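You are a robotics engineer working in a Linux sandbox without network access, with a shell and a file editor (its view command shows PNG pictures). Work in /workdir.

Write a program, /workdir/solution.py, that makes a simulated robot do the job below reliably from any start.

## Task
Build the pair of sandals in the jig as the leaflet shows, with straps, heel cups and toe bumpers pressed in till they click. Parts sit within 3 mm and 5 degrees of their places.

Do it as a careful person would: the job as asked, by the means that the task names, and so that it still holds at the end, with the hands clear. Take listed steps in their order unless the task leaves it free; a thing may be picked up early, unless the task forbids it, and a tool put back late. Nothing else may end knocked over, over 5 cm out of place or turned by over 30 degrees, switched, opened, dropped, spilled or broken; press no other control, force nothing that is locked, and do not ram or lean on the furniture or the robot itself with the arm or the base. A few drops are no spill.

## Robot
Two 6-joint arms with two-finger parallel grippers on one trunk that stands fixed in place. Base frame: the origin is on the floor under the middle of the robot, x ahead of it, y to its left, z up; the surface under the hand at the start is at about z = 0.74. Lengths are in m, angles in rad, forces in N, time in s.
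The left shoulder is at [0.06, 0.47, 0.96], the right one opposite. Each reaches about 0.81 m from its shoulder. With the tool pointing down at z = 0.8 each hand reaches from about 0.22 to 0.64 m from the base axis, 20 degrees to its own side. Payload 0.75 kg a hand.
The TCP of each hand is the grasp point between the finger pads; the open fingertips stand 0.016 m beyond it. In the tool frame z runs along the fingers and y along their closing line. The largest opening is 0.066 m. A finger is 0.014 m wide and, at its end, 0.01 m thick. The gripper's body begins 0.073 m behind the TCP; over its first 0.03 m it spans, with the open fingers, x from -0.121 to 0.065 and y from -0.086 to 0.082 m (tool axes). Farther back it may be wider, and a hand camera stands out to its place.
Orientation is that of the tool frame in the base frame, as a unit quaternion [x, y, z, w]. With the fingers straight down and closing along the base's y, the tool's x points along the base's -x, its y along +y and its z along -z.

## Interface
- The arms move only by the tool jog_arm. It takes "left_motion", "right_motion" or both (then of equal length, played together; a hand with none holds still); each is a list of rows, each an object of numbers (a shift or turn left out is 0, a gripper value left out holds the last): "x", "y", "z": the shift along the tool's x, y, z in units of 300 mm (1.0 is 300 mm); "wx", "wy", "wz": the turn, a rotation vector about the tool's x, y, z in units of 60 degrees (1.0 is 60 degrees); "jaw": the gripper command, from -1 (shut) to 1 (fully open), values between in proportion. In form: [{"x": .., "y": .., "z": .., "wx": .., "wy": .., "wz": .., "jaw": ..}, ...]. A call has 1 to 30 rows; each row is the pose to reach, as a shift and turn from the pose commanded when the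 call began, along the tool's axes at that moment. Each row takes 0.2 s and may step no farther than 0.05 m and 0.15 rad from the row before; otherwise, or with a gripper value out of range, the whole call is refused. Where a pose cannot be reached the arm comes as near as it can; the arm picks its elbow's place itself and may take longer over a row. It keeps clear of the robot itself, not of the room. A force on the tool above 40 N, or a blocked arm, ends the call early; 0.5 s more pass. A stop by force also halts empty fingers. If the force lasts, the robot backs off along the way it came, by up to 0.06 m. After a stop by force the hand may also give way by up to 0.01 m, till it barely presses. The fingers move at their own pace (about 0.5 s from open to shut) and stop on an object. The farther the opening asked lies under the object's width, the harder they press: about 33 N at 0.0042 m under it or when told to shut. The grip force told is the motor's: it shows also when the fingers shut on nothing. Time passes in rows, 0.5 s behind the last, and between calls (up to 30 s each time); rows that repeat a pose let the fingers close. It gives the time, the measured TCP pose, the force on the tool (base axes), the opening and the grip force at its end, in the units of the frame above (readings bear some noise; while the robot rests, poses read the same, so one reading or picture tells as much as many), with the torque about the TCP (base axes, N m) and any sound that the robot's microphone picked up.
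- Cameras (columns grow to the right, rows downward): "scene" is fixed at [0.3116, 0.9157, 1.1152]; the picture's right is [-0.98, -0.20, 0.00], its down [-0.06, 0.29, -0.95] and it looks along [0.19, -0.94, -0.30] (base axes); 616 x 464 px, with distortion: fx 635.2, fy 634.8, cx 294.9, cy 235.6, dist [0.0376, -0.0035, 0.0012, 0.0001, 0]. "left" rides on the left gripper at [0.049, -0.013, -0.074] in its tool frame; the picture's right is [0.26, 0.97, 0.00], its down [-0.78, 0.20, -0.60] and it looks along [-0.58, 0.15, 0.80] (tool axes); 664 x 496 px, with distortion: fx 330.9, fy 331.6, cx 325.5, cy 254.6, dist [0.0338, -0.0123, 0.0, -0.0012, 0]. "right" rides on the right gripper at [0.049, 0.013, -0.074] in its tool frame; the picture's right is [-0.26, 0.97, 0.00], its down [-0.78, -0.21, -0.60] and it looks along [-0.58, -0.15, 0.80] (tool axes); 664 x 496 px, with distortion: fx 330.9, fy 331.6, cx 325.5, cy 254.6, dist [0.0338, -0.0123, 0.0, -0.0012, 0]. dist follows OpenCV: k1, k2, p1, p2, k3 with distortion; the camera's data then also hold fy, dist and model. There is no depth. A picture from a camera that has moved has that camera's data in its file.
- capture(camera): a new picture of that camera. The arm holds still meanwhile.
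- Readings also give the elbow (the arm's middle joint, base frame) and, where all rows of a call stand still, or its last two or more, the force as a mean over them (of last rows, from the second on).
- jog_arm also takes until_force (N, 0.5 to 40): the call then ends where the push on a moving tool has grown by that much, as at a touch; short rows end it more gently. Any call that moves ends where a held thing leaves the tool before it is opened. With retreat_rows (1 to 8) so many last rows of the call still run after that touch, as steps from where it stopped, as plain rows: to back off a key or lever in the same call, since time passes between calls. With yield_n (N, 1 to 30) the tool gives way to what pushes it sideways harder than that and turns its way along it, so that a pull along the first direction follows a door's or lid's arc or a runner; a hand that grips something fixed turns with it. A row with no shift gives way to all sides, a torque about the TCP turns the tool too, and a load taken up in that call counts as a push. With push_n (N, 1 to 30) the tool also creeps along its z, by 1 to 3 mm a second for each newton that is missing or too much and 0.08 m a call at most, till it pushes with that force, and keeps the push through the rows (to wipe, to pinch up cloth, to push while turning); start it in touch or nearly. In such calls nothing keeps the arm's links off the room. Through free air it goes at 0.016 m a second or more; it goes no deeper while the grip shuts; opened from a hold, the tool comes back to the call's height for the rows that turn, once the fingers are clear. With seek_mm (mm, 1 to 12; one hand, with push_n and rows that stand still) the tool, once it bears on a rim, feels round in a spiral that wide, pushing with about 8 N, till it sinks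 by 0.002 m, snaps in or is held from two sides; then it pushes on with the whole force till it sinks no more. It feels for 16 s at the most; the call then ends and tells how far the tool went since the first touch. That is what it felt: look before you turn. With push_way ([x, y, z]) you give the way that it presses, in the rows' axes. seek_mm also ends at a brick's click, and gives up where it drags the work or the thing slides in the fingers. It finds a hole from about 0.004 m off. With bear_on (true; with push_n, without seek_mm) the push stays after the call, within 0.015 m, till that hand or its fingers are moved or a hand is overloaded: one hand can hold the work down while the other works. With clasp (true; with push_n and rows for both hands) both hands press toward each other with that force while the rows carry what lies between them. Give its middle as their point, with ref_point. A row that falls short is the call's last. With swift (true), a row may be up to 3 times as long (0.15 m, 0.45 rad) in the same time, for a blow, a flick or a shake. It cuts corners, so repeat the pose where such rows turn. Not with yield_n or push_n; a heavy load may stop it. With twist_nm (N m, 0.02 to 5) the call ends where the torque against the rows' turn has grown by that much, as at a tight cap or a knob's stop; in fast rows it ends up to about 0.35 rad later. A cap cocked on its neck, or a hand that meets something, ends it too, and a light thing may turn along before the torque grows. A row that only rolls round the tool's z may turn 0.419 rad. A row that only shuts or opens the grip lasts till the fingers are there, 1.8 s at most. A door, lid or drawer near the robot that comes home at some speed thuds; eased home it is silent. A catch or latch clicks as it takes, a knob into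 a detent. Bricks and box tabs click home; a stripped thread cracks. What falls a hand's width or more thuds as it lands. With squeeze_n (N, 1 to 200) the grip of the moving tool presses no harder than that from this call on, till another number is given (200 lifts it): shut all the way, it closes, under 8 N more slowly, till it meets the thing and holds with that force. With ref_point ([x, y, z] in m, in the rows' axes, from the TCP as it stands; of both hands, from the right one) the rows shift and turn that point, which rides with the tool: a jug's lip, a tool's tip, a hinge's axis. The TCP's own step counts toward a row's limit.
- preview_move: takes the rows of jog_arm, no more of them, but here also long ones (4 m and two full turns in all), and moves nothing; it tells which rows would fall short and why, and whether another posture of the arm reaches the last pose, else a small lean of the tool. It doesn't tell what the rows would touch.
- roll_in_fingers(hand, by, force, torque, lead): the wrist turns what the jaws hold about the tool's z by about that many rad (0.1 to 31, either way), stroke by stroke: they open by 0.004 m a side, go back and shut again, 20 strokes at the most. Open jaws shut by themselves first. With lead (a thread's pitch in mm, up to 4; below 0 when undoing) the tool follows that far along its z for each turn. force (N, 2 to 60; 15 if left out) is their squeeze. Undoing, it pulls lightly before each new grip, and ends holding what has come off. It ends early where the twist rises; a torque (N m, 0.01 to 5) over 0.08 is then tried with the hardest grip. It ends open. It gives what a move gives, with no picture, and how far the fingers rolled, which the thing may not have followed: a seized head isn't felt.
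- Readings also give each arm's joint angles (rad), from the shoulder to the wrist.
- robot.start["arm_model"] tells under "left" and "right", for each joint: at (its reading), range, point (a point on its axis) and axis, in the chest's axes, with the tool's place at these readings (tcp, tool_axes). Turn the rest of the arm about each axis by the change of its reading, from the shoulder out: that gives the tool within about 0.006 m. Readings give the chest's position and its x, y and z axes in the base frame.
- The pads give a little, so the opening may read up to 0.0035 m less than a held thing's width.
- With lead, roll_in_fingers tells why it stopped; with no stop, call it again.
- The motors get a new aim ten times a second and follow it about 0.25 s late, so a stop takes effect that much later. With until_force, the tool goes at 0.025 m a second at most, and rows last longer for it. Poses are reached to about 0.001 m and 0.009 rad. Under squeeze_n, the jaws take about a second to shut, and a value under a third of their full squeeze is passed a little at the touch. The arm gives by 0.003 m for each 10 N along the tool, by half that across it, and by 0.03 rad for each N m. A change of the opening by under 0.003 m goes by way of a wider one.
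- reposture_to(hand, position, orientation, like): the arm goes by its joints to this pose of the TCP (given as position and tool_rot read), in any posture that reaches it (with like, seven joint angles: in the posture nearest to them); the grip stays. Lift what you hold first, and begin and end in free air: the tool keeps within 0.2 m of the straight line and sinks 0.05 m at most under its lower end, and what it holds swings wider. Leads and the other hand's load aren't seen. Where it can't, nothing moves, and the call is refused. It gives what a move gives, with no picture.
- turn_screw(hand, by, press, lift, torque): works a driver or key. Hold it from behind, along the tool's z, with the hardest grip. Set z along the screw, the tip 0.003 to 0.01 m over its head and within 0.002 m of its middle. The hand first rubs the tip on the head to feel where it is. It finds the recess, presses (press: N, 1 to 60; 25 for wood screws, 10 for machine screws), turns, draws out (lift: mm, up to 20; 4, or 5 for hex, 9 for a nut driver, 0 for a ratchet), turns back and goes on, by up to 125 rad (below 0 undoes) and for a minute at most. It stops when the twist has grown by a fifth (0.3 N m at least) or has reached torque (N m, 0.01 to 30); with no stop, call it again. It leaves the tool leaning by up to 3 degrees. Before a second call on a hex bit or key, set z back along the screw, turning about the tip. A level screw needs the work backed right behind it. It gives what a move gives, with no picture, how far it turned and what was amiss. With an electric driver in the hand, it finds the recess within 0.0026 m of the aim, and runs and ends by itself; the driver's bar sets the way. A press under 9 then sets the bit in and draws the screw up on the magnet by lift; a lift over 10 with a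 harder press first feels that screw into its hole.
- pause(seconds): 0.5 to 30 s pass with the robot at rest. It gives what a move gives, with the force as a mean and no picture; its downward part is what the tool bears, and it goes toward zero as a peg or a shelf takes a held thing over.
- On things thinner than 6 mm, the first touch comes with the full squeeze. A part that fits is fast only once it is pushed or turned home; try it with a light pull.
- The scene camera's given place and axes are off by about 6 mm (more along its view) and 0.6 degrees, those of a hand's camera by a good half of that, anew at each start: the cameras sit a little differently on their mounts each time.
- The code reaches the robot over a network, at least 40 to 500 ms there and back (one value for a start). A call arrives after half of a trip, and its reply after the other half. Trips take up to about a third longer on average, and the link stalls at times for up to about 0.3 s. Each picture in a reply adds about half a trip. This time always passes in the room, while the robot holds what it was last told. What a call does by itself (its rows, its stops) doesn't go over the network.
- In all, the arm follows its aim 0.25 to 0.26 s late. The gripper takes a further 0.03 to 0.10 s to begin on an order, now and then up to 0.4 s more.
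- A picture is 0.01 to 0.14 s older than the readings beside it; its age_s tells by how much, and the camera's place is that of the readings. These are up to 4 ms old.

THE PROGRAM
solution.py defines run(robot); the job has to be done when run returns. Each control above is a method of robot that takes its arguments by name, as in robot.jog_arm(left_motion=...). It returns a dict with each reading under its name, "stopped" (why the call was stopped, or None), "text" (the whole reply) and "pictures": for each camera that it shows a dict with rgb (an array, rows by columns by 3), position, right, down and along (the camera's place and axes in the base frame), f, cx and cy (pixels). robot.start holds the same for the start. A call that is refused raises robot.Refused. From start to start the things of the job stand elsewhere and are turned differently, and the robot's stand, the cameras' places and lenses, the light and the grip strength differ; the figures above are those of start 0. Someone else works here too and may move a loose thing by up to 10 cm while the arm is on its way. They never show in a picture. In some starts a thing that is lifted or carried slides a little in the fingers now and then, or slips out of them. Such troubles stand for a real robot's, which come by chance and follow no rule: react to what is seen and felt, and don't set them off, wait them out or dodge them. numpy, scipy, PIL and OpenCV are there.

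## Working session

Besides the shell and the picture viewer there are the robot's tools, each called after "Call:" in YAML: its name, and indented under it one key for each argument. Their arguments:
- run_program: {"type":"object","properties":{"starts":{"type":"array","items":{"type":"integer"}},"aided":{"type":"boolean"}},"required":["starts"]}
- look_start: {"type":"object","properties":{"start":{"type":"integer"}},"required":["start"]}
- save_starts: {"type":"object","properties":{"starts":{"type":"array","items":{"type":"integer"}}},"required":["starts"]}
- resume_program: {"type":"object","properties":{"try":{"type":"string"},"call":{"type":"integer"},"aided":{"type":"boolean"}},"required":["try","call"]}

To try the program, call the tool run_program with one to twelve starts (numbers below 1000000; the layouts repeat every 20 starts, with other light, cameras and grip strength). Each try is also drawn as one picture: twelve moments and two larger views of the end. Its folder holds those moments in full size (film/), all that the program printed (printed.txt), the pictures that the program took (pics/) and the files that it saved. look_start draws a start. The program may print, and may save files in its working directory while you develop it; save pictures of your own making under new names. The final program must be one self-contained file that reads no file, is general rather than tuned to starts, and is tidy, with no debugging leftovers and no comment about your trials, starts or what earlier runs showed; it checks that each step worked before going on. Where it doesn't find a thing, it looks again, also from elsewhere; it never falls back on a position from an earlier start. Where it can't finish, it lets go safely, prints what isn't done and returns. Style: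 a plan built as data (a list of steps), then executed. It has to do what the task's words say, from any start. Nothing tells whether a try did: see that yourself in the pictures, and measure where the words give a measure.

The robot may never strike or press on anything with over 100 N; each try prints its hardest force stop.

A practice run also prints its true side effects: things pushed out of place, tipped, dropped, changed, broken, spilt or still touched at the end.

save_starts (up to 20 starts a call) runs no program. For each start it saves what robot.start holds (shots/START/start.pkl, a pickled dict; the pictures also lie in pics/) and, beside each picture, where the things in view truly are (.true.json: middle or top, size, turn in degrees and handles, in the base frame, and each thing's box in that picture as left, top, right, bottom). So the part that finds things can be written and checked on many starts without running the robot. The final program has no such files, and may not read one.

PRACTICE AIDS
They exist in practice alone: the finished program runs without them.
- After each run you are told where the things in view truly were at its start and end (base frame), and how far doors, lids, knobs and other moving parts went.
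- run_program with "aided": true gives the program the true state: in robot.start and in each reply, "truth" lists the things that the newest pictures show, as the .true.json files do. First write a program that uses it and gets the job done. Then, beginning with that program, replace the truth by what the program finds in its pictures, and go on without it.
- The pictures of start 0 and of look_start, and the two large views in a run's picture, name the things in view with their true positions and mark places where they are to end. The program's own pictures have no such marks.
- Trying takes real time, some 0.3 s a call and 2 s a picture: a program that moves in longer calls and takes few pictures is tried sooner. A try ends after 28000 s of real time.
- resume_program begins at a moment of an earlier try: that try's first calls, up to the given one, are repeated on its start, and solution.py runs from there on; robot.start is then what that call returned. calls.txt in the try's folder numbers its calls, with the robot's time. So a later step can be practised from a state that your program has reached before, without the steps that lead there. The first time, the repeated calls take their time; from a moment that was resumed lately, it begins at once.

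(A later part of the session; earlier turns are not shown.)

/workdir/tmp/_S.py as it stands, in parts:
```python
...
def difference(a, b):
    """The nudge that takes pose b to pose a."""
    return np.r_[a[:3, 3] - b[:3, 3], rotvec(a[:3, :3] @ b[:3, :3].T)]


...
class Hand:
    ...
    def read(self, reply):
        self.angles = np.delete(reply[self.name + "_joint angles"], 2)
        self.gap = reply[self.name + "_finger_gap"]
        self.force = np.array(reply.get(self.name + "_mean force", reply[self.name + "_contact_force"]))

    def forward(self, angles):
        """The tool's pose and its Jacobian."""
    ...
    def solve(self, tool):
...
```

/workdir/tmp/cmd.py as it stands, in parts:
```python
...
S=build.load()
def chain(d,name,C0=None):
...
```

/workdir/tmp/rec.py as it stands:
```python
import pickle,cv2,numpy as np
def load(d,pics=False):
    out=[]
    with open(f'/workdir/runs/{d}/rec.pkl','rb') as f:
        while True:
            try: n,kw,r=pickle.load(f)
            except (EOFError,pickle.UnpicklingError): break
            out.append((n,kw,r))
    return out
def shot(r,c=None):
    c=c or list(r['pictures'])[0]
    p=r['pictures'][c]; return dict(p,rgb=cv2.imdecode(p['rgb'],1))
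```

```bash
cd /workdir; python - <<'EOF'
import re
for l in open('runs/008_start1/printed.txt').read().split('\n')[:175]:
    l=re.sub(r' +',' ',l).replace('[ ','[').replace('. ',' ').replace('.]',']')
    l=re.sub(r'\| c\[[^\]]*\](?=[^|]*$)','|',l)
    if l.startswith('stair1'): continue
    print(l[:150])
EOF
```

```text
7, -1.7]
right_torque: [0.07, -0.01, 0.02]
right_finger_gap: 0.066
right_finger_force: 0.0
right_joint angles: [0.899, 0.258, 0.0, 1.456, 0.0, 1.45, 0.894]
right_elbow: [0.1449, -0.362, 1.2352]
chest position: [-0.0003, -0.0004, 0.9598]
chest axes: [[1.0, 0.0, 0.0], [0.0, 1.0, 0.0], [0.0, 0.0, 1.0]]
1]
right_torque: [-0.04, 0.07, -0.09]
right_finger_gap: 0.066
right_finger_force: 0.1
right_joint angles: [0.696, 0.429, 0.0, 1.759, -0.148, 0.836, 0.792]
right_elbow: [0.1985, -0.3539, 1.2084]
chest position: [-0.0003, -0.0004, 0.9598]
chest axes: [[1.0, 0.0, 0.0], [0.0, 1.0, 0.0], [0.0, 0.0, 1.0]]
rep 3.5 | c[0 0 0] d[-3 0.9 -7.4] e[2 14 -2 6 9 -8] | d[-1.9 0.7 -2.8] e[3 8 -4 3 7 4] 
pause 6.2 | c[0 0 0] d[-3 0.9 -7.4] e[2 14 -2 6 9 -6] | d[-2.4 0.4 -4.2] e[3 10 -2 3 5 3] 
pause 9.0 | c[0 0 0] d[-3 0.9 -7.4] e[2 14 -2 6 9 -6] | d[-3 -0.1 -4.7] e[3 10 0 3 5 3] 
pause 11.7 | c[0 0 0] d[-3.1 1.1 -8.5] e[2 16 -2 6 9 -6] | d[-3 -0.1 -4.7] e[3 10 0 3 5 3] 
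still 13.8 | c[0 0 0] d[-3.2 1.3 -8.5] e[2 16 -2 6 10 -6] | d[-3.3 -2.4 -4.4] e[0 10 -2 3 17 -4] 
still 15.0 | c[0 0 0] d[-3.7 1.7 -9.1] e[2 16 -0 6 10 -6] | d[-3.1 -2.4 -4.6] e[0 12 -5 3 21 -4] 
still 16.1 | c[0 0 0] d[-3.7 1.7 -9.1] e[2 16 -0 6 10 -6] | d[-3.1 -2.4 -4.6] e[0 12 -5 3 21 -4] 
still 17.3 | c[0 0 0] d[-3.7 1.7 -9.1] e[2 16 -0 6 10 -6] | d[-2.6 -2 -4 ] e[0 12 -7 3 21 -4] 
stair2 18.2 | c[0 0 2] d[-3.7 1.7 -11.1] e[2 19 1 5 5 -4] | d[-3.3 -2.7 -6.1] e[0 16 -5 2 21 -3] 
stair2 19.2 | c[0 0 4] d[-4.3 2.7 -13.3] e[2 22 3 4 7 -2] | d[-3.5 -2.8 -7.7] e[0 19 -5 3 21 -4] 
stair2 20.1 | c[0 0 6] d[-4.6 3.3 -15.4] e[2 25 5 2 5 -0] | d[-3.8 -3.2 -9.3] e[0 23 -5 2 21 -4] 
stair2 21.1 | c[0 0 8] d[-5.1 3.8 -17.6] e[2 28 6 2 5 2] | d[-4.2 -3.3 -10.3] e[0 25 -5 3 21 -3] 
stair2 22.0 | c[0 0 10] d[-5.5 4 -19.2] e[2 31 6 3 5 4] | d[-4.4 -3.5 -11.8] e[0 28 -5 2 20 -2] 
stair2 23.0 | c[0 0 12] d[-6 4.9 -21.3] e[2 34 8 2 6 3] | d[-4.5 -3.7 -13.4] e[0 32 -5 2 20 -1] 
stair2 24.0 | c[0 0 14] d[-6.8 5.5 -23.6] e[2 37 10 3 6 4] | d[-4.4 -3.4 -13.4] e[0 32 -6 3 20 -2] 
stair2 24.9 | c[0 0 16] d[-7.3 6 -25.5] e[2 40 11 4 6 4] | d[-5 -4.1 -12.8] e[0 30 -4 2 23 -2] 
stair2 25.9 | c[0 0 18] d[-7.4 6.2 -25.4] e[2 39 13 3 6 2] | d[-4.6 -3.8 -12.1] e[0 29 -4 2 21 -1] 
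stair2 26.8 | c[0 0 20] d[-7.4 6.2 -25.4] e[2 38 13 3 6 3] | d[-5.2 -4.1 -12.9] e[0 29 -2 3 21 -2] 
stair2 27.8 | c[0 0 22] d[-7.3 5.9 -24.8] e[2 37 13 4 5 3] | d[-4.5 -3.6 -13 ] e[0 30 -4 2 19 -1] 
stair2 28.7 | c[0 0 24] d[-7.4 6.3 -24.8] e[2 37 13 2 8 3] | d[-4.9 -4 -13.3] e[0 30 -1 2 19 -2] 
stair2 29.6 | c[0 0 22] d[-7.2 5.6 -22.5] e[2 34 10 6 10 1] | d[-4.6 -3.7 -11.1] e[0 26 -5 2 24 -3] 
stair2 30.6 | c[0 0 20] d[-6.8 4.9 -20.4] e[2 31 8 7 11 -1] | d[-4 -3.2 -9 ] e[0 23 -7 3 26 -4] 
stair2 31.6 | c[0 0 18] d[-5.7 4.1 -18.2] e[1 29 6 8 9 -3] | d[-3 -2.2 -6.9] e[0 20 -9 4 24 -5] 
stair2 32.5 | c[0 0 16] d[-5.3 4.2 -16.1] e[1 26 4 7 12 -5] | d[-2.3 -1.5 -4.8] e[0 16 -11 4 25 -6] 
stair2 33.4 | c[0 0 14] d[-3.8 2.7 -12.6] e[1 21 2 5 8 -7] | d[-1.4 -1.8 -2.7] e[-2 12 -13 5 27 -7] 
stair2 35.1 | c[0 0 12] d[-3.3 1.9 -10.4] e[1 18 0 6 8 -9] | d[-0.5 -1 -0.6] e[-2 9 -15 6 27 -8] 
stair2 36.1 | c[0 0 10] d[-2.6 1.3 -8.4] e[1 15 -1 5 6 -6] | d[-0.3 -0.7 0.6] e[-2 7 -17 6 29 -9] 
stair2 37.0 | c[0 0 8] d[-1.8 0.7 -6.2] e[1 12 -3 4 6 -7] | d[0.6 0.1 1 ] e[-2 9 -21 7 30 -10] 
stair2 38.0 | c[0 0 6] d[-1.9 0.5 -5.7] e[1 11 -2 5 5 -7] | d[1.6 0.7 2.2] e[-2 7 -22 6 28 -11] 
stair2 39.0 | c[0 0 4] d[-1.7 0.6 -5.2] e[1 11 -4 5 8 -7] | d[1.4 0.8 1.6] e[-2 8 -22 7 28 -13] 
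stair2 39.9 | c[0 0 2] d[-1.9 0.6 -5.8] e[1 12 -4 6 7 -7] | d[1.5 0.9 1.8] e[-2 9 -24 7 30 -14] 
stair2 40.9 | c[0 0 0] d[-1.8 0.4 -5.3] e[1 12 -5 6 9 -8] | d[2 1 1.7] e[-2 10 -26 6 30 -15] 
stair2 41.8 | c[0 0 -2] d[-1.9 0.3 -6 ] e[1 13 -5 7 7 -8] | d[2.5 1.6 2.7] e[-2 8 -26 7 29 -14] 
stair2 42.8 | c[0 0 -4] d[-1.6 0.2 -5.4] e[1 13 -7 6 9 -8] | d[2.7 1.5 3 ] e[-2 7 -26 6 28 -15] 
stair2 43.7 | c[0 0 -6] d[-1.7 0.4 -5.2] e[1 11 -5 6 8 -7] | d[2.8 1.8 2.4] e[-2 9 -27 6 28 -14] 
stair2 44.6 | c[0 0 -8] d[-1.9 0.8 -5.8] e[1 12 -5 5 9 -5] | d[2.6 1.6 3.4] e[-2 7 -27 7 31 -15] 
stair2 45.6 | c[0 0 -10] d[-1.7 0.5 -5.8] e[1 12 -4 5 6 -5] | d[2.5 1.6 2.4] e[-2 9 -26 7 29 -16] 
stair2 46.6 | c[0 0 -12] d[-2 0.6 -6.2] e[1 13 -4 6 7 -6] | d[2.9 2.1 2.9] e[-2 8 -27 8 27 -17] 
stair2 47.5 | c[0 0 -14] d[-1.9 0.2 -5.7] e[1 12 -6 7 8 -7] | d[2.7 1.6 2.7] e[-2 8 -26 7 29 -18] 
stair2 48.5 | c[0 0 -16] d[-2.2 0.8 -6.3] e[1 13 -5 7 9 -7] | d[2.9 1.9 2.5] e[-2 9 -28 7 29 -17] 
stair2 49.4 | c[0 0 -18] d[-1.6 0.3 -5.6] e[1 13 -6 6 7 -7] | d[2.7 1.5 1.9] e[-2 10 -27 6 29 -18] 
stair2 50.4 | c[0 0 -20] d[-2.4 1.2 -7.1] e[1 13 -2 5 7 -7] | d[2.4 1.4 2.5] e[-2 8 -26 7 30 -17] 
stair2 51.3 | c[0 0 -22] d[-2.1 0.8 -6.6] e[1 13 -3 5 6 -8] | d[2.8 1.5 2.2] e[-2 9 -26 6 28 -18] 
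stair2 52.3 | c[0 0 -24] d[-2 0.4 -6.6] e[1 14 -4 7 5 -6] | d[2.7 1.6 2.9] e[-2 7 -26 7 29 -18] 
stair2 53.2 | c[0 0 -22] d[-2.6 1 -9.2] e[1 17 -1 5 2 -4] | d[2.7 1.6 0.9] e[-2 11 -24 6 23 -16] 
stair2 54.9 | c[0 0 -20] d[-2.8 1.4 -11.3] e[1 20 -0 4 -0 -2] | d[0.5 -0.5 -1.9] e[-2 15 -21 5 29 -15] 
stair2 55.9 | c[0 0 -18] d[-3.5 2.6 -13.5] e[1 24 1 3 2 -0] | d[-0.1 -1.2 -4 ] e[-2 19 -20 4 29 -14] 
stair2 56.8 | c[0 0 -16] d[-4.1 3.3 -15.7] e[1 27 2 3 3 2] | d[-0.8 -1.9 -6.1] e[-2 23 -19 3 29 -13] 
stair2 57.8 | c[0 0 -14] d[-4.5 4 -17.8] e[1 30 3 1 3 4] | d[-1.4 -2.5 -8.1] e[-2 27 -17 3 28 -12] 
stair2 58.7 | c[0 0 -12] d[-5 4.4 -20 ] e[1 34 5 2 1 3] | d[-1.8 -2.9 -10.2] e[-2 31 -16 2 25 -11] 
stair2 59.7 | c[0 0 -10] d[-5.9 5.2 -22.3] e[1 37 6 3 3 3] | d[-2.3 -3.1 -9.7] e[-2 29 -14 3 27 -9] 
stair2 60.6 | c[0 0 -8] d[-6.2 5.7 -24.3] e[1 40 7 2 2 5] | d[-2 -3 -9.9] e[-2 30 -15 2 26 -8] 
stair2 61.6 | c[0 0 -6] d[-6.4 5.8 -24.4] e[1 39 9 3 1 4] | d[-3 -3.6 -11.1] e[-2 31 -13 3 27 -7] 
stair2 62.5 | c[0 0 -4] d[-6.4 6 -24.8] e[1 40 10 1 -0 4] | d[-2.7 -3.4 -10.1] e[-2 28 -12 3 25 -6] 
stair2 63.5 | c[0 0 -2] d[-6.4 6.2 -24.3] e[1 39 10 1 2 4] | d[-3.3 -3.7 -10 ] e[-2 27 -10 4 27 -5] 
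stair2 64.5 | c[0 0 0] d[-6.8 6.4 -24.9] e[1 39 12 2 2 5] | d[-3.3 -3.8 -10.7] e[-2 29 -11 3 26 -4] 
stair0 65.4 | c[2 0 0] d[-8 5.3 -22.4] e[4 32 15 2 2 4] | d[-4 -2.7 -8.5] e[1 24 -11 3 29 -4] 
stair0 66.4 | c[4 0 0] d[-8.7 3.9 -20.4] e[7 28 16 1 1 7] | d[-4 -2.3 -6.7] e[2 20 -10 2 30 -3] 
stair0 67.3 | c[6 0 0] d[-7.1 4.5 -17.6] e[4 24 14 2 3 3] | d[-4.2 -2.2 -5.5] e[2 15 -8 3 30 -3] 
stair0 68.3 | c[8 0 0] d[-7.9 4 -16.4] e[5 19 19 0 1 4] | d[-3.3 -2.2 -3.6] e[1 11 -8 2 28 -4] 
stair0 69.2 | c[10 0 0] d[-6.9 3.7 -13.5] e[4 14 17 1 2 3] | d[-3 -0.6 -1.3] e[3 7 -10 4 27 -4] 
stair0 70.2 | c[12 0 0] d[-6.1 2.9 -11.4] e[4 12 15 1 2 5] | d[-3.3 -0.5 -0.8] e[4 6 -9 3 28 -2] 
stair0 71.1 | c[14 0 0] d[-7 3 -11.7] e[5 10 19 2 1 6] | d[-3 -0.6 -0.6] e[3 6 -10 4 29 -4] 
stair0 72.1 | c[16 0 0] d[-6.3 3.5 -11 ] e[4 10 17 1 2 5] | d[-3.7 -0.3 -1 ] e[5 6 -10 3 30 -1] 
stair0 73.0 | c[18 0 0] d[-6.4 3.5 -12.2] e[3 12 17 1 1 3] | d[-3.2 -0.5 -0.5] e[4 5 -9 3 28 -1] 
stair0 74.0 | c[20 0 0] d[-7.4 2.5 -11.9] e[6 12 15 2 5 3] | d[-2.9 -0.5 -0.5] e[3 6 -11 2 29 -3] 
stair0 75.0 | c[22 0 0] d[-6.5 2.4 -12.2] e[5 14 12 2 5 3] | d[-2.9 0.2 -0.9] e[4 7 -12 3 28 -2] 
stair0 75.9 | c[24 0 0] d[-6.3 2.4 -12.3] e[5 14 12 1 3 5] | d[-3.1 -0.8 -1 ] e[3 6 -9 2 28 -2] 
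stair0 76.8 | c[22 0 0] d[-4.3 2.4 -12.3] e[2 19 3 3 7 0] | d[-0.5 -0.4 -0.4] e[0 10 -19 3 31 -6] 
stair0 77.8 | c[20 0 0] d[-2 2.1 -12.2] e[-1 24 -6 5 8 -5] | d[1.3 -0.4 -0.9] e[-3 15 -25 4 31 -10] 
stair0 78.8 | c[18 0 0] d[-1.7 3.6 -14.9] e[-4 29 -6 6 8 -8] | d[2.2 -1.2 -2.2] e[-5 19 -27 5 32 -13] 
stair0 79.7 | c[16 0 0] d[-1.7 4 -16.4] e[-4 32 -6 7 7 -9] | d[1.3 -2.3 -5.1] e[-6 23 -24 6 30 -13] 
stair0 80.7 | c[14 0 0] d[-1.5 5.3 -19.3] e[-6 36 -4 7 6 -8] | d[1.6 -1.2 -5.9] e[-5 28 -28 7 31 -14] 
stair0 81.6 | c[12 0 0] d[-2 5.1 -21.3] e[-5 41 -6 6 7 -8] | d[1 -2.7 -7.4] e[-7 30 -26 8 33 -16] 
stair0 82.6 | c[10 0 0] d[-1.9 5.8 -21.2] e[-6 40 -6 6 9 -9] | d[1 -2.2 -7.8] e[-6 31 -27 7 32 -14] 
stair0 83.5 | c[8 0 0] d[-2.9 5 -21.4] e[-4 40 -4 6 8 -6] | d[0.9 -2.8 -7.8] e[-7 30 -25 6 32 -15] 
stair0 84.5 | c[6 0 0] d[-2.6 5.8 -21.6] e[-4 40 -2 4 5 -6] | d[1.3 -2.3 -7.3] e[-7 30 -27 7 33 -15] 
stair0 85.4 | c[4 0 0] d[-2.7 5.5 -21.5] e[-4 40 -3 6 6 -7] | d[0.9 -2.2 -8.2] e[-6 32 -25 6 30 -14] 
stair0 86.4 | c[2 0 0] d[-2 5.6 -20.8] e[-5 39 -4 5 7 -8] | d[1.7 -2.6 -7.3] e[-8 31 -28 7 33 -14] 
stair0 87.3 | c[0 0 0] d[-1.9 5.3 -20.6] e[-5 40 -5 6 7 -8] | d[0.9 -2.7 -7.6] e[-7 29 -23 6 28 -15] 
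stair0 88.3 | c[-2 0 0] d[-2.5 5.2 -19.7] e[-4 37 -4 6 8 -7] | d[1.6 -2.6 -8.2] e[-8 32 -26 7 29 -15] 
stair0 89.2 | c[-4 0 0] d[-2.3 5 -20 ] e[-4 38 -5 5 7 -6] | d[1.3 -1.9 -7.1] e[-6 29 -25 6 28 -14] 
stair0 90.2 | c[-6 0 0] d[-2.7 4.7 -20.3] e[-3 39 -4 5 6 -6] | d[0.7 -2.5 -7.6] e[-6 29 -23 6 29 -15] 
stair0 91.1 | c[-8 0 0] d[-2.6 5.1 -20.2] e[-4 38 -2 5 6 -7] | d[1.5 -2.3 -7.7] e[-7 31 -26 7 29 -15] 
stair0 92.1 | c[-10 0 0] d[-2.7 5.3 -21.1] e[-4 39 -1 5 4 -7] | d[1.3 -2.2 -7.5] e[-6 30 -25 6 29 -16] 
stair0 93.0 | c[-12 0 0] d[-2.3 5.3 -20 ] e[-5 37 -2 7 5 -6] | d[1.9 -2.7 -6.2] e[-8 27 -24 7 29 -16] 
stair0 94.0 | c[-14 0 0] d[-1.9 5.1 -19 ] e[-5 37 -4 6 6 -7] | d[1.2 -3 -7.2] e[-7 28 -22 6 29 -15] 
stair0 94.9 | c[-16 0 0] d[-2.5 5.1 -18.8] e[-4 36 -2 6 6 -6] | d[1.1 -3 -7.2] e[-8 28 -22 6 29 -15] 
stair0 95.9 | c[-18 0 0] d[-2.2 4.7 -19.2] e[-4 38 -5 7 7 -7] | d[1.9 -3.3 -7.1] e[-9 29 -24 5 29 -16] 
stair0 96.8 | c[-20 0 0] d[-2.7 4.7 -19.1] e[-3 37 -3 6 7 -6] | d[1.6 -2.8 -7.2] e[-8 29 -23 6 29 -16] 
stair0 97.8 | c[-22 0 0] d[-2.3 5.9 -19.5] e[-5 36 0 6 4 -6] | d[1.5 -2 -7.1] e[-6 30 -25 6 29 -13] 
stair0 98.7 | c[-24 0 0] d[-2.3 5.4 -18.8] e[-4 36 -2 5 7 -7] | d[1.1 -2.3 -7.6] e[-7 30 -23 7 27 -15] 
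stair0 99.7 | c[-22 0 0] d[-4.3 5.4 -18.8] e[-1 32 5 4 4 -2] | d[-1.2 -2.6 -7.7] e[-3 26 -16 6 27 -10] 
stair0 100.6 | c[-20 0 0] d[-6.5 5.7 -18.8] e[2 28 13 2 4 3] | d[-3.3 -2.7 -6.8] e[-0 20 -9 5 27 -6] 
stair0 101.6 | c[-18 0 0] d[-7.5 4.3 -16.9] e[5 24 13 3 5 3] | d[-4.8 -2.4 -6.1] e[3 16 -6 4 27 -4] 
stair0 102.5 | c[-16 0 0] d[-7.2 3 -14.3] e[6 20 12 3 4 3] | d[-3.8 -1.4 -3.8] e[3 12 -8 3 27 -3] 
stair0 103.5 | c[-14 0 0] d[-7.2 2.7 -12.9] e[6 16 14 3 2 5] | d[-3.5 -1.9 -2.5] e[3 8 -6 3 27 -3] 
stair0 104.5 | c[-12 0 0] d[-6.8 3.1 -11 ] e[5 11 15 3 4 4] | d[-4 -0.9 -1 ] e[5 4 -5 3 26 0] 
stair0 105.4 | c[-10 0 0] d[-6.5 2.6 -11 ] e[5 12 14 3 2 3] | d[-2.9 -1.7 -0.9] e[2 4 -6 2 25 -2] 
stair0 106.3 | c[-8 0 0] d[-6.5 3.8 -10.2] e[4 8 19 1 2 5] | d[-3.6 -0.9 -1.1] e[4 5 -7 3 26 -3] 
stair0 107.3 | c[-6 0 0] d[-6 3.2 -10.5] e[4 11 14 2 3 5] | d[-2.5 -0.7 0.3] e[3 3 -9 2 27 -2] 
stair0 108.2 | c[-4 0 0] d[-6.5 2.7 -9.8] e[5 8 16 2 1 4] | d[-3 -0.2 -0.1] e[4 4 -9 3 26 -2] 
stair0 109.2 | c[-2 0 0] d[-6.5 3 -11.8] e[5 13 14 2 3 5] | d[-3.5 -0.8 -1 ] e[4 5 -7 2 26 -3] 
stair0 110.2 | c[0 0 0] d[-6.3 3.4 -10.9] e[4 11 16 2 3 5] | d[-3.2 -1.4 -1 ] e[2 5 -7 3 26 -4] 
pause 158.9 | c[0 0 0] d[-6 2.4 -21.5] e[4 39 -0 6 5 5] | d[-0.2 -3.6 -0 ] e[-7 5 -11 6 28 -15] 
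pause 161.6 | c[0 0 0] d[-5.8 2.2 -20.4] e[4 37 -0 6 5 5] | d[-0.7 -2.9 -0 ] e[-5 5 -11 6 28 -13] 
pause 164.4 | c[0 0 0] d[-5.8 2.6 -19.8] e[4 35 2 4 5 5] | d[-0.6 -2.8 -0.7] e[-5 7 -12 6 28 -13] 
up 165.3 | c[0 0 30] d[-7 4.3 -25.1] e[4 38 13 1 0 3] | d[-2.9 -5.1 -12.9] e[-5 32 -7 3 23 -2] 
down 167.7 | c[0 0 0] d[-1.7 -0.5 -4.7] e[2 12 -7 6 9 -9] | d[2.8 -0.1 3.9] e[-5 5 -26 6 33 -13] 
still 168.8 | c[0 0 0] d[-2.1 0 -5.3] e[2 12 -5 6 9 -9] | d[2.6 -0.3 3 ] e[-5 7 -26 6 33 -13] 
dn 169.8 | c[0 0 -30] d[-2.3 -0.2 -4.7] e[2 11 -7 9 11 -10] | d[2.6 -0.1 4.2] e[-5 2 -24 8 34 -14] 
```

```bash
cd /workdir; export OMP_NUM_THREADS=1; python - <<'EOF'
import sys; sys.path[:0]=['/workdir/tmp','/workdir']
import numpy as np, importlib.util
spec=importlib.util.spec_from_file_location('c','/workdir/tmp/cmd.py'); c=importlib.util.module_from_spec(spec); spec.loader.exec_module(c); S=c.S
np.set_printoptions(suppress=True,precision=1,linewidth=200)
import rec
R=rec.load('008_start1')
for i in list(range(1,12))+list(range(155,175)):
    n,kw,r=R[i]; print(i,n,r['time'],r['left_contact_force'],r['left_torque'],r['right_contact_force'],r['right_torque'],r['right_position'],r['right_tool_rot'])
print(R[2][1],R[6][1])
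print(R[2][2]['text'][:200])
h,o,st=c.chain('007_start0','right')
for k in o[:70]:
    qc=h.solve(k['rows'][-1]); d=S.difference(h.forward(k['q'])[0],k['rows'][-1])
    print(k['i'],len(k['rows']),np.round(k['rows'][-1][:3,3]*1e3),'e',np.round((k['q']-qc)*1e3),'d',d[:3]*1e3,k['F'])
EOF
```

```text
1 reposture_to 1.9 [1.2, -1.0, 0.9] [0.05, 0.06, -0.02] [-1.0, -1.7, -1.7] [0.07, -0.01, 0.02] [0.3253, -0.136, 0.9924] [-0.003, 1.0, -0.009, -0.007]
2 reposture_to 3.5 [-0.6, -0.6, 0.9] [-0.02, 0.03, -0.04] [0.5, 1.3, 2.1] [-0.04, 0.07, -0.09] [0.4184, -0.1996, 0.8366] [0.0, 0.997, -0.003, 0.082]
3 pause 6.2 [-0.8, 0.1, 1.4] [0.03, 0.03, -0.06] [-0.4, 1.1, 1.3] [0.0, 0.05, -0.09] [0.4173, -0.1995, 0.8364] [0.0, 0.997, -0.003, 0.082]
4 pause 9.0 [-0.6, 1.5, 0.3] [0.01, 0.02, -0.06] [0.4, 0.5, 1.5] [0.01, 0.06, -0.07] [0.4171, -0.1998, 0.8359] [0.0, 0.997, -0.004, 0.081]
5 pause 11.7 [-0.7, 1.6, 1.7] [0.0, 0.04, -0.05] [0.3, 0.1, 0.9] [0.0, 0.06, -0.06] [0.4167, -0.2006, 0.8352] [0.0, 0.997, -0.004, 0.081]
6 jog_arm 13.8 [-1.3, 0.7, 1.6] [0.01, -0.01, -0.01] [-2.6, -3.1, 0.2] [0.04, -0.06, -0.01] [0.417, -0.2034, 0.8354] [-0.002, 0.997, -0.009, 0.077]
7 jog_arm 15.0 [-0.5, 0.2, 1.4] [-0.02, -0.01, -0.03] [-3.0, -1.7, -0.5] [0.05, -0.05, -0.02] [0.4174, -0.2032, 0.8359] [-0.002, 0.997, -0.009, 0.077]
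8 jog_arm 16.1 [0.8, 0.6, 0.8] [0.01, 0.03, -0.03] [-2.6, -2.1, 0.2] [0.03, -0.06, -0.04] [0.4165, -0.2022, 0.8353] [-0.002, 0.997, -0.009, 0.078]
9 jog_arm 17.3 [-0.8, 0.4, 0.2] [0.0, -0.01, -0.03] [-3.3, -2.5, 0.5] [-0.01, -0.01, -0.03] [0.4167, -0.2021, 0.8354] [-0.002, 0.997, -0.009, 0.078]
10 jog_arm 18.2 [-0.5, -0.5, 0.2] [-0.09, -0.04, -0.05] [-3.1, -0.6, -1.0] [0.0, -0.06, 0.0] [0.4161, -0.2027, 0.8354] [0.0, 0.997, -0.01, 0.076]
11 jog_arm 19.2 [-1.8, 2.0, -0.4] [-0.06, -0.06, -0.03] [-2.5, -1.7, -0.9] [0.03, -0.07, -0.04] [0.4165, -0.2033, 0.8367] [-0.001, 0.997, -0.011, 0.074]
155 pause 161.6 [3.6, -3.6, -0.8] [0.03, 0.04, 0.07] [-2.4, -2.3, 1.8] [0.06, -0.04, 0.02] [0.4188, -0.203, 0.8407] [0.0, 0.997, -0.006, 0.078]
156 pause 164.4 [2.9, -4.4, -1.8] [0.0, 0.03, 0.1] [-1.3, -2.6, 0.5] [0.0, 0.0, 0.06] [0.419, -0.2027, 0.8408] [0.0, 0.997, -0.006, 0.078]
157 jog_arm 165.3 [0.1, 0.8, -2.4] [-0.04, -0.05, 0.03] [-0.2, -0.6, -2.7] [-0.01, -0.05, -0.04] [0.4173, -0.2042, 0.8588] [0.003, 0.997, -0.015, 0.07]
158 jog_arm 167.7 [0.3, -1.1, 1.4] [0.05, 0.06, 0.0] [1.6, -0.2, 1.6] [-0.05, 0.06, 0.01] [0.4227, -0.2002, 0.844] [0.001, 0.997, -0.004, 0.082]
159 jog_arm 168.8 [0.1, -0.3, 1.1] [0.05, 0.07, -0.02] [0.8, 0.3, 1.4] [-0.02, 0.04, 0.01] [0.4225, -0.2003, 0.8437] [0.001, 0.997, -0.004, 0.082]
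160 jog_arm 169.8 [1.8, 0.3, 2.2] [0.04, 0.05, 0.01] [0.6, 0.7, 1.9] [0.01, 0.05, 0.02] [0.4224, -0.1996, 0.8152] [0.0, 0.997, -0.004, 0.082]
161 jog_arm 172.1 [-0.8, -0.6, -3.0] [-0.05, -0.04, 0.04] [-0.1, -0.7, -3.5] [0.04, -0.03, -0.03] [0.4169, -0.2059, 0.8294] [0.003, 0.997, -0.016, 0.07]
162 jog_arm 173.3 [-0.3, 0.1, -2.2] [-0.03, -0.07, 0.01] [-0.3, -0.8, -3.1] [0.05, -0.05, 0.02] [0.4171, -0.2057, 0.8298] [0.003, 0.998, -0.016, 0.069]
163 jog_arm 174.2 [-2.4, -0.6, -3.2] [0.0, -0.04, 0.02] [0.2, 0.3, -2.5] [0.0, -0.06, -0.04] [0.4179, -0.2049, 0.8587] [0.002, 0.998, -0.016, 0.069]
164 jog_arm 176.6 [0.0, -0.3, 1.7] [0.07, 0.04, -0.01] [0.2, -0.2, 1.3] [-0.03, 0.05, 0.02] [0.4219, -0.2003, 0.8434] [-0.001, 0.997, -0.003, 0.082]
165 jog_arm 177.8 [0.5, 0.2, 1.6] [0.05, 0.05, -0.03] [0.6, -0.1, 1.1] [-0.04, 0.06, 0.02] [0.4218, -0.2003, 0.843] [-0.001, 0.997, -0.004, 0.082]
166 jog_arm 178.7 [0.9, -1.0, 1.8] [0.02, 0.04, -0.02] [0.1, 0.8, 0.7] [-0.05, 0.06, 0.03] [0.4213, -0.2018, 0.8141] [-0.001, 0.997, -0.004, 0.082]
167 jog_arm 181.1 [-0.9, 0.4, -2.6] [-0.08, -0.05, 0.02] [-0.2, 0.2, -2.9] [0.01, -0.03, -0.02] [0.4162, -0.2055, 0.8293] [0.0, 0.997, -0.016, 0.07]
168 jog_arm 182.2 [-0.8, 1.3, -1.9] [-0.04, -0.08, -0.02] [-0.7, -0.2, -2.6] [0.0, -0.06, -0.02] [0.4164, -0.2053, 0.8297] [0.001, 0.997, -0.015, 0.07]
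169 jog_arm 183.2 [-0.3, 0.5, -2.4] [-0.03, 0.01, 0.02] [0.0, 0.0, -1.8] [0.02, -0.04, -0.06] [0.4164, -0.2053, 0.858] [0.002, 0.997, -0.015, 0.07]
170 jog_arm 185.5 [1.0, -1.0, 2.4] [0.06, 0.05, -0.04] [1.0, 0.5, 1.2] [-0.03, 0.05, 0.04] [0.4222, -0.2003, 0.8443] [0.0, 0.997, -0.004, 0.083]
171 jog_arm 186.7 [0.2, -0.4, 1.1] [0.06, 0.03, -0.02] [1.1, -0.8, 1.2] [-0.01, 0.07, 0.02] [0.422, -0.2003, 0.844] [-0.001, 0.997, -0.004, 0.082]
172 jog_arm 187.6 [1.3, -0.5, 1.1] [0.02, 0.05, -0.06] [1.2, 1.4, 1.4] [-0.02, 0.02, 0.05] [0.4214, -0.2, 0.8148] [-0.001, 0.997, -0.004, 0.083]
173 jog_arm 190.0 [-0.5, 0.3, -3.6] [-0.01, -0.04, 0.0] [-0.5, -0.8, -2.1] [0.02, -0.06, -0.01] [0.4167, -0.205, 0.8277] [0.001, 0.997, -0.016, 0.069]
174 jog_arm 191.1 [-0.7, 0.7, -3.1] [-0.01, -0.07, 0.03] [-0.7, -1.0, -2.3] [0.03, -0.04, -0.04] [0.4169, -0.2047, 0.8282] [0.002, 0.998, -0.014, 0.069]
{'hand': 'right', 'position': [np.float64(0.42), np.float64(-0.2), np.float64(0.84)], 'orientation': [np.float64(0.0), np.float64(0.9961946980917454), np.float64(0.0), np.float64(0.08715574274765815)]} {'left_motion': [{'x': 0.0, 'y': 0.0, 'z': 0.0, 'wx': 0.0, 'wy': 0.0, 'wz': 0.0}, {'x': 0.0, 'y': 0.0, 'z': 0.0, 'wx': 0.0, 'wy': 0.0, 'wz': 0.0}], 'right_motion': [{'x': 0.0, 'y': 0.0, 'z': 0.0, 'wx': 0.0, 'wy': 0.0, 'wz': 0.0}, {'x': 0.0, 'y': 0.0, 'z': 0.0, 'wx': 0.0, 'wy': 0.0, 'wz': 0.0}]}
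time: 3.5
left_position: [0.4661, 0.0996, 0.8334]
left_tool_rot: [0.002, 0.986, 0.006, 0.166]
left_contact_force: [-0.6, -0.6, 0.9]
left_torque: [-0.02, 0.03, -0.04]
left_finger_gap: 0.0661
left_finge
5 12 [ 330. -240. 1000.] e [-4.  4. -4.  3. -1. -4.] d [ 1.5  0.4 -0.4] [ 1.7  2.1 -0.4]
7 5 [ 350. -407. 1001.] e [ 0. 14. -5. 13. -6. -4.] d [ 2.6  3.1 -2.4] [ 3.1  0.8 -0.1]
61 9 [ 451. -238.  800.] e [  2.  -7.   1.  16.  12. -11.] d [-2.9  1.4  2.6] [-2.7 -2.1  0.6]
62 9 [ 453. -239.  792.] e [  3.   0.   0.  16.   2. -10.] d [-2.4  2.6 -0.4] [0.3 0.3 0.1]
64 10 [ 458. -240.  761.] e [ 3. -1.  1. 15.  3. -6.] d [-2.2  2.   0.2] [-1.3 -1.3  0.6]
65 3 [ 458. -240.  761.] e [ 3. -1.  1. 15.  0. -6.] d [-1.7  2.4  0.3] [-0.8  0.6  0. ]
67 1 [ 458. -239.  793.] e [ 3. 18.  5. 11. -2. -4.] d [-5.4 -0.2 -9.6] [ 0.3  0.8 -3.6]
68 4 [ 440. -116.  793.] e [ 3. -7. 13.  3.  0. -1.] d [-3.8 -0.9  0.2] [-3.  -2.7 -0.1]
70 9 [ 441. -117.  781.] e [-1.  3. -1.  5.  5. -2.] d [-0.9 -1.1 -1.5] [-1.7 -2.  -0.1]
72 9 [ 440. -114.  782.] e [-0. 13. -7.  3. 11.  2.] d [-1.5 -1.5 -5.3] [-2.3 -1.5 -1.1]
74 9 [ 440. -114.  784.] e [-2. 15. -4. -0.  3. -5.] d [-0.4 -2.2 -6.8] [ 3.7  1.9 -2.8]
76 10 [ 440. -114.  774.] e [-0.  7. -5.  4.  6. -3.] d [-0.6 -0.2 -2.3] [-0.7  0.  -0.6]
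78 9 [ 440. -114.  786.] e [-1. 15. -7.  1.  5. -1.] d [-0.7 -0.9 -5.9] [ 1.6  3.  -2.4]
80 11 [ 440. -114.  774.] e [-1. -2. -1.  7.  1. -5.] d [-0.2  0.7  1. ] [-0.1  1.   0. ]
82 9 [ 440. -114.  786.] e [ 1. 16.  1.  8.  3. -1.] d [-3.9 -1.4 -8.6] [ 1.   1.3 -3. ]
84 9 [ 441. -113.  787.] e [-2. 10.  3. -0.  5.  6.] d [-1.8 -3.6 -6.3] [ 0.6  1.4 -2.5]
86 9 [ 441. -113.  787.] e [-1. 10. -4.  2.  5.  0.] d [-0.9 -0.8 -4.1] [ 1.1  1.3 -1.4]
88 9 [ 441. -113.  786.] e [-1.  9. -5.  6.  5. -7.] d [-0.7 -0.2 -3.3] [ 1.2  1.6 -0.7]
90 11 [ 440. -114.  773.] e [-1.  4. -5.  6. 10. -4.] d [-0.9 -0.6 -1.1] [-1.1 -1.7  0.1]
92 9 [ 440. -113.  785.] e [ 1. 15. -4.  5. 11. -5.] d [-3.  -1.5 -7. ] [-0.7 -0.2 -1.7]
94 9 [ 441. -113.  786.] e [-1. 17. -8.  5.  3. -4.] d [-0.7 -0.2 -6.6] [ 1.5  2.5 -1.8]
96 9 [ 441. -114.  787.] e [ 1. 16. -1.  4. -1. -2.] d [-2.5 -0.7 -8.1] [ 2.9  2.6 -3. ]
98 9 [ 441. -114.  787.] e [-0. 13. -7.  3.  2. -1.] d [-0.3  0.1 -4.8] [ 1.2  2.6 -1.7]
100 11 [ 441. -115.  775.] e [-0.  1. -3.  4.  6. -1.] d [-0.5 -0.1 -0.2] [-1.  -0.7 -0.3]
102 8 [ 438. -117.  768.] e [ 2.  1. -0.  2. -2.  3.] d [-0.5  1.1 -0.4] [-0.4 -0.8 -0.9]
104 3 [ 438. -117.  768.] e [ 2.  1. -2. -0.  6.  3.] d [-0.8  0.2 -0. ] [-1.1 -2.2  0.6]
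105 2 [ 439. -116.  804.] e [ 0. 24. -4.  4. 13. -2.] d [ -3.8  -3.2 -11.5] [-0.3  0.5 -2.6]
107 10 [ 472. -443.  804.] e [ 4. 15. -3. 21.  1. -7.] d [-0.9  3.8 -5.1] [ 3.4  0.3 -1.9]
108 9 [ 471. -445.  801.] e [  0.   9.  -4.  24.   5. -18.] d [-0.6  2.9 -2.6] [-0.2 -0.5 -0.4]
110 10 [ 470. -449.  767.] e [  2.   5. -10.  34.  21. -30.] d [-0.4  4.8 -0.2] [-1.6 -0.2 -0.5]
111 9 [ 469. -450.  766.] e [  0.   6. -17.  27.  26. -20.] d [1.4 3.4 0.8] [ 0.9 -1.  -2.1]
112 9 [ 469. -450.  765.] e [ -0.   5. -20.  28.  33. -18.] d [1.5 3.5 1.4] [ 0.6 -1.  -1. ]
113 3 [ 469. -450.  765.] e [ -0.   4. -20.  21.  31. -13.] d [1.9 2.8 1.8] [ 0.1 -0.7  0.3]
115 2 [ 470. -450.  800.] e [  0.  19. -11.  18.  22.  -8.] d [-2.3  2.6 -5.4] [ 0.4 -0.9 -1.8]
116 10 [ 448. -119.  799.] e [ -6. -18.  -1.   6.  19. -18.] d [ 1.3 -2.3  9.1] [-3.4 -3.6  1.2]
118 9 [ 448. -117.  785.] e [ -6.  -7.  -4.   7.  16. -13.] d [ 1.  -2.   4.2] [-2.2 -2.   0.6]
120 9 [ 448. -114.  783.] e [ -6.   4. -14.   6.  22. -15.] d [ 1.6 -1.8  1.2] [-1.2  0.4 -0.4]
122 9 [ 450. -115.  781.] e [ -5.   7. -19.   7.  15. -16.] d [3.  0.5 1.1] [ 2.6  3.3 -0.7]
124 9 [ 449. -115.  783.] e [ -6.  11. -20.  10.  22. -19.] d [ 1.9 -0.8 -0.7] [ 3.1  3.6 -2.2]
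126 9 [ 451. -117.  773.] e [ -3.  -6. -21.   8.  26. -13.] d [3.1 1.9 8.2] [-1.5 -0.9  4.6]
128 9 [ 450. -116.  783.] e [ -6.  11. -19.   7.  20. -18.] d [ 2.5 -1.4 -1.2] [ 2.1  1.2 -0.5]
130 9 [ 450. -117.  773.] e [ -5.  -8. -17.   5.  22.  -9.] d [4.  0.6 8.3] [ 0.8 -1.2  2.5]
132 9 [ 450. -116.  784.] e [ -6.   4. -12.  14.  17. -19.] d [ 1.1 -1.1  0.5] [-1.  -0.5 -0.7]
134 9 [ 450. -116.  774.] e [ -6.  -6. -15.   8.  20. -15.] d [ 3.7 -0.2  6.8] [-0.6 -2.7  1.7]
136 9 [ 449. -117.  783.] e [ -3.   9. -20.  14.  22. -11.] d [ 1.   0.6 -0.1] [-0.9  1.9 -1.8]
138 9 [ 450. -116.  784.] e [ -7.   7. -13.   8.  11. -19.] d [ 2.8 -1.4 -0.5] [ 4.   3.4 -1.5]
140 9 [ 449. -117.  784.] e [ -4.   7. -18.   9.  17. -18.] d [2.2 0.3 0.9] [ 0.6  1.6 -1.4]
142 9 [ 449. -117.  774.] e [ -6.  -6. -18.  10.  19. -15.] d [4.2 1.1 7.3] [0.1 0.4 1.3]
144 8 [ 447. -119.  767.] e [ -7. -17. -22.   8.  18. -22.] d [ 7.3  3.1 14.2] [-2.4 -1.9  8.1]
146 3 [ 447. -119.  767.] e [ -7.  -6. -19.   8.  23. -11.] d [4.6 0.1 7.4] [-3.1 -3.3  1.1]
147 2 [ 449. -118.  804.] e [ -5.  20. -19.   4.  15.  -9.] d [ 1.9 -1.5 -5.8] [ 1.9  1.9 -1.8]
149 8 [ 371. -354.  920.] e [  5.  12. -26.   8.  12.   4.] d [4.6 4.6 3.3] [ 3.6  2.1 -1.2]
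289 5 [ 343. -431.  796.] e [ 12. -10. -28.  19.  29.   3.] d [8.  6.7 7.5] [0.5 0.7 2.7]
290 9 [ 341. -432.  794.] e [  6.  -8. -21.  33.  42. -25.] d [2.3 5.6 5. ] [ 0.2  1.2 -1.7]
292 10 [ 343. -435.  762.] e [ 12. -19. -17.  48.  32. -37.] d [4.8 7.1 7.1] [ 2.8  0.4 -0.9]
293 9 [ 342. -436.  760.] e [  8. -14. -16.  55.  28. -42.] d [4.5 6.2 5.7] [ 2.5  0.7 -1.3]
294 3 [ 342. -436.  760.] e [  3. -14. -16.  59.  35. -53.] d [3.3 5.  5.5] [-1.7 -0.2  2.3]
296 2 [ 341. -436.  800.] e [  7.   8. -11.  19.  18. -13.] d [-0.2  3.9 -0.6] [-0.7 -0.5 -2.4]
297 10 [ 396. -121.  800.] e [-12. -15.  -5.   3.  17. -13.] d [ 4.5 -3.2  8. ] [-3.7 -3.3  1. ]
299 9 [ 396. -118.  783.] e [ -8.   5. -24.   6.  27. -11.] d [ 4.1 -0.1  3. ] [-0.7 -0.3 -0.4]
301 9 [ 396. -116.  785.] e [ -8.  12. -24.   6.  20. -15.] d [ 4.3  0.  -0.3] [ 1.4  0.5 -1.1]
303 9 [ 396. -114.  788.] e [ -7.  12. -17.   6.  24. -16.] d [ 2.  -2.2 -1.8] [ 0.3  0.1 -1.5]
305 9 [ 397. -113.  789.] e [ -8.  11. -20.  -0.  18. -11.] d [ 4.3 -1.1 -0.6] [ 1.8  1.  -0.9]
307 10 [ 397. -114.  779.] e [ -6.   3. -21.   5.  18. -15.] d [4.4 1.2 3.5] [-0.9 -0.7  1.1]
309 9 [ 397. -113.  789.] e [ -5.  12. -19.   0.  21.  -9.] d [ 2.6 -1.3 -1.7] [ 1.   2.  -1.1]
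311 10 [ 398. -113.  779.] e [ -4.  -2. -20.   8.  22. -14.] d [3.3 1.8 5.6] [0.2 0.4 0.7]
313 9 [ 398. -113.  789.] e [ -8.  13. -21.   8.  22. -17.] d [ 3.1 -1.  -1.3] [ 0.4  1.  -1.6]
315 9 [ 398. -113.  779.] e [ -8.  -1. -18.   3.  19. -14.] d [ 5.1 -0.1  4.8] [-0.9 -1.6 -0.3]
317 9 [ 398. -113.  789.] e [ -7.  11. -20.   6.  26. -13.] d [ 2.5 -1.7 -0.9] [-0.8 -0.5 -0.6]
319 9 [ 399. -113.  790.] e [ -7.   9. -22.   2.  23. -11.] d [ 3.9 -0.6  0.7] [ 1.6  1.9 -0.9]
```

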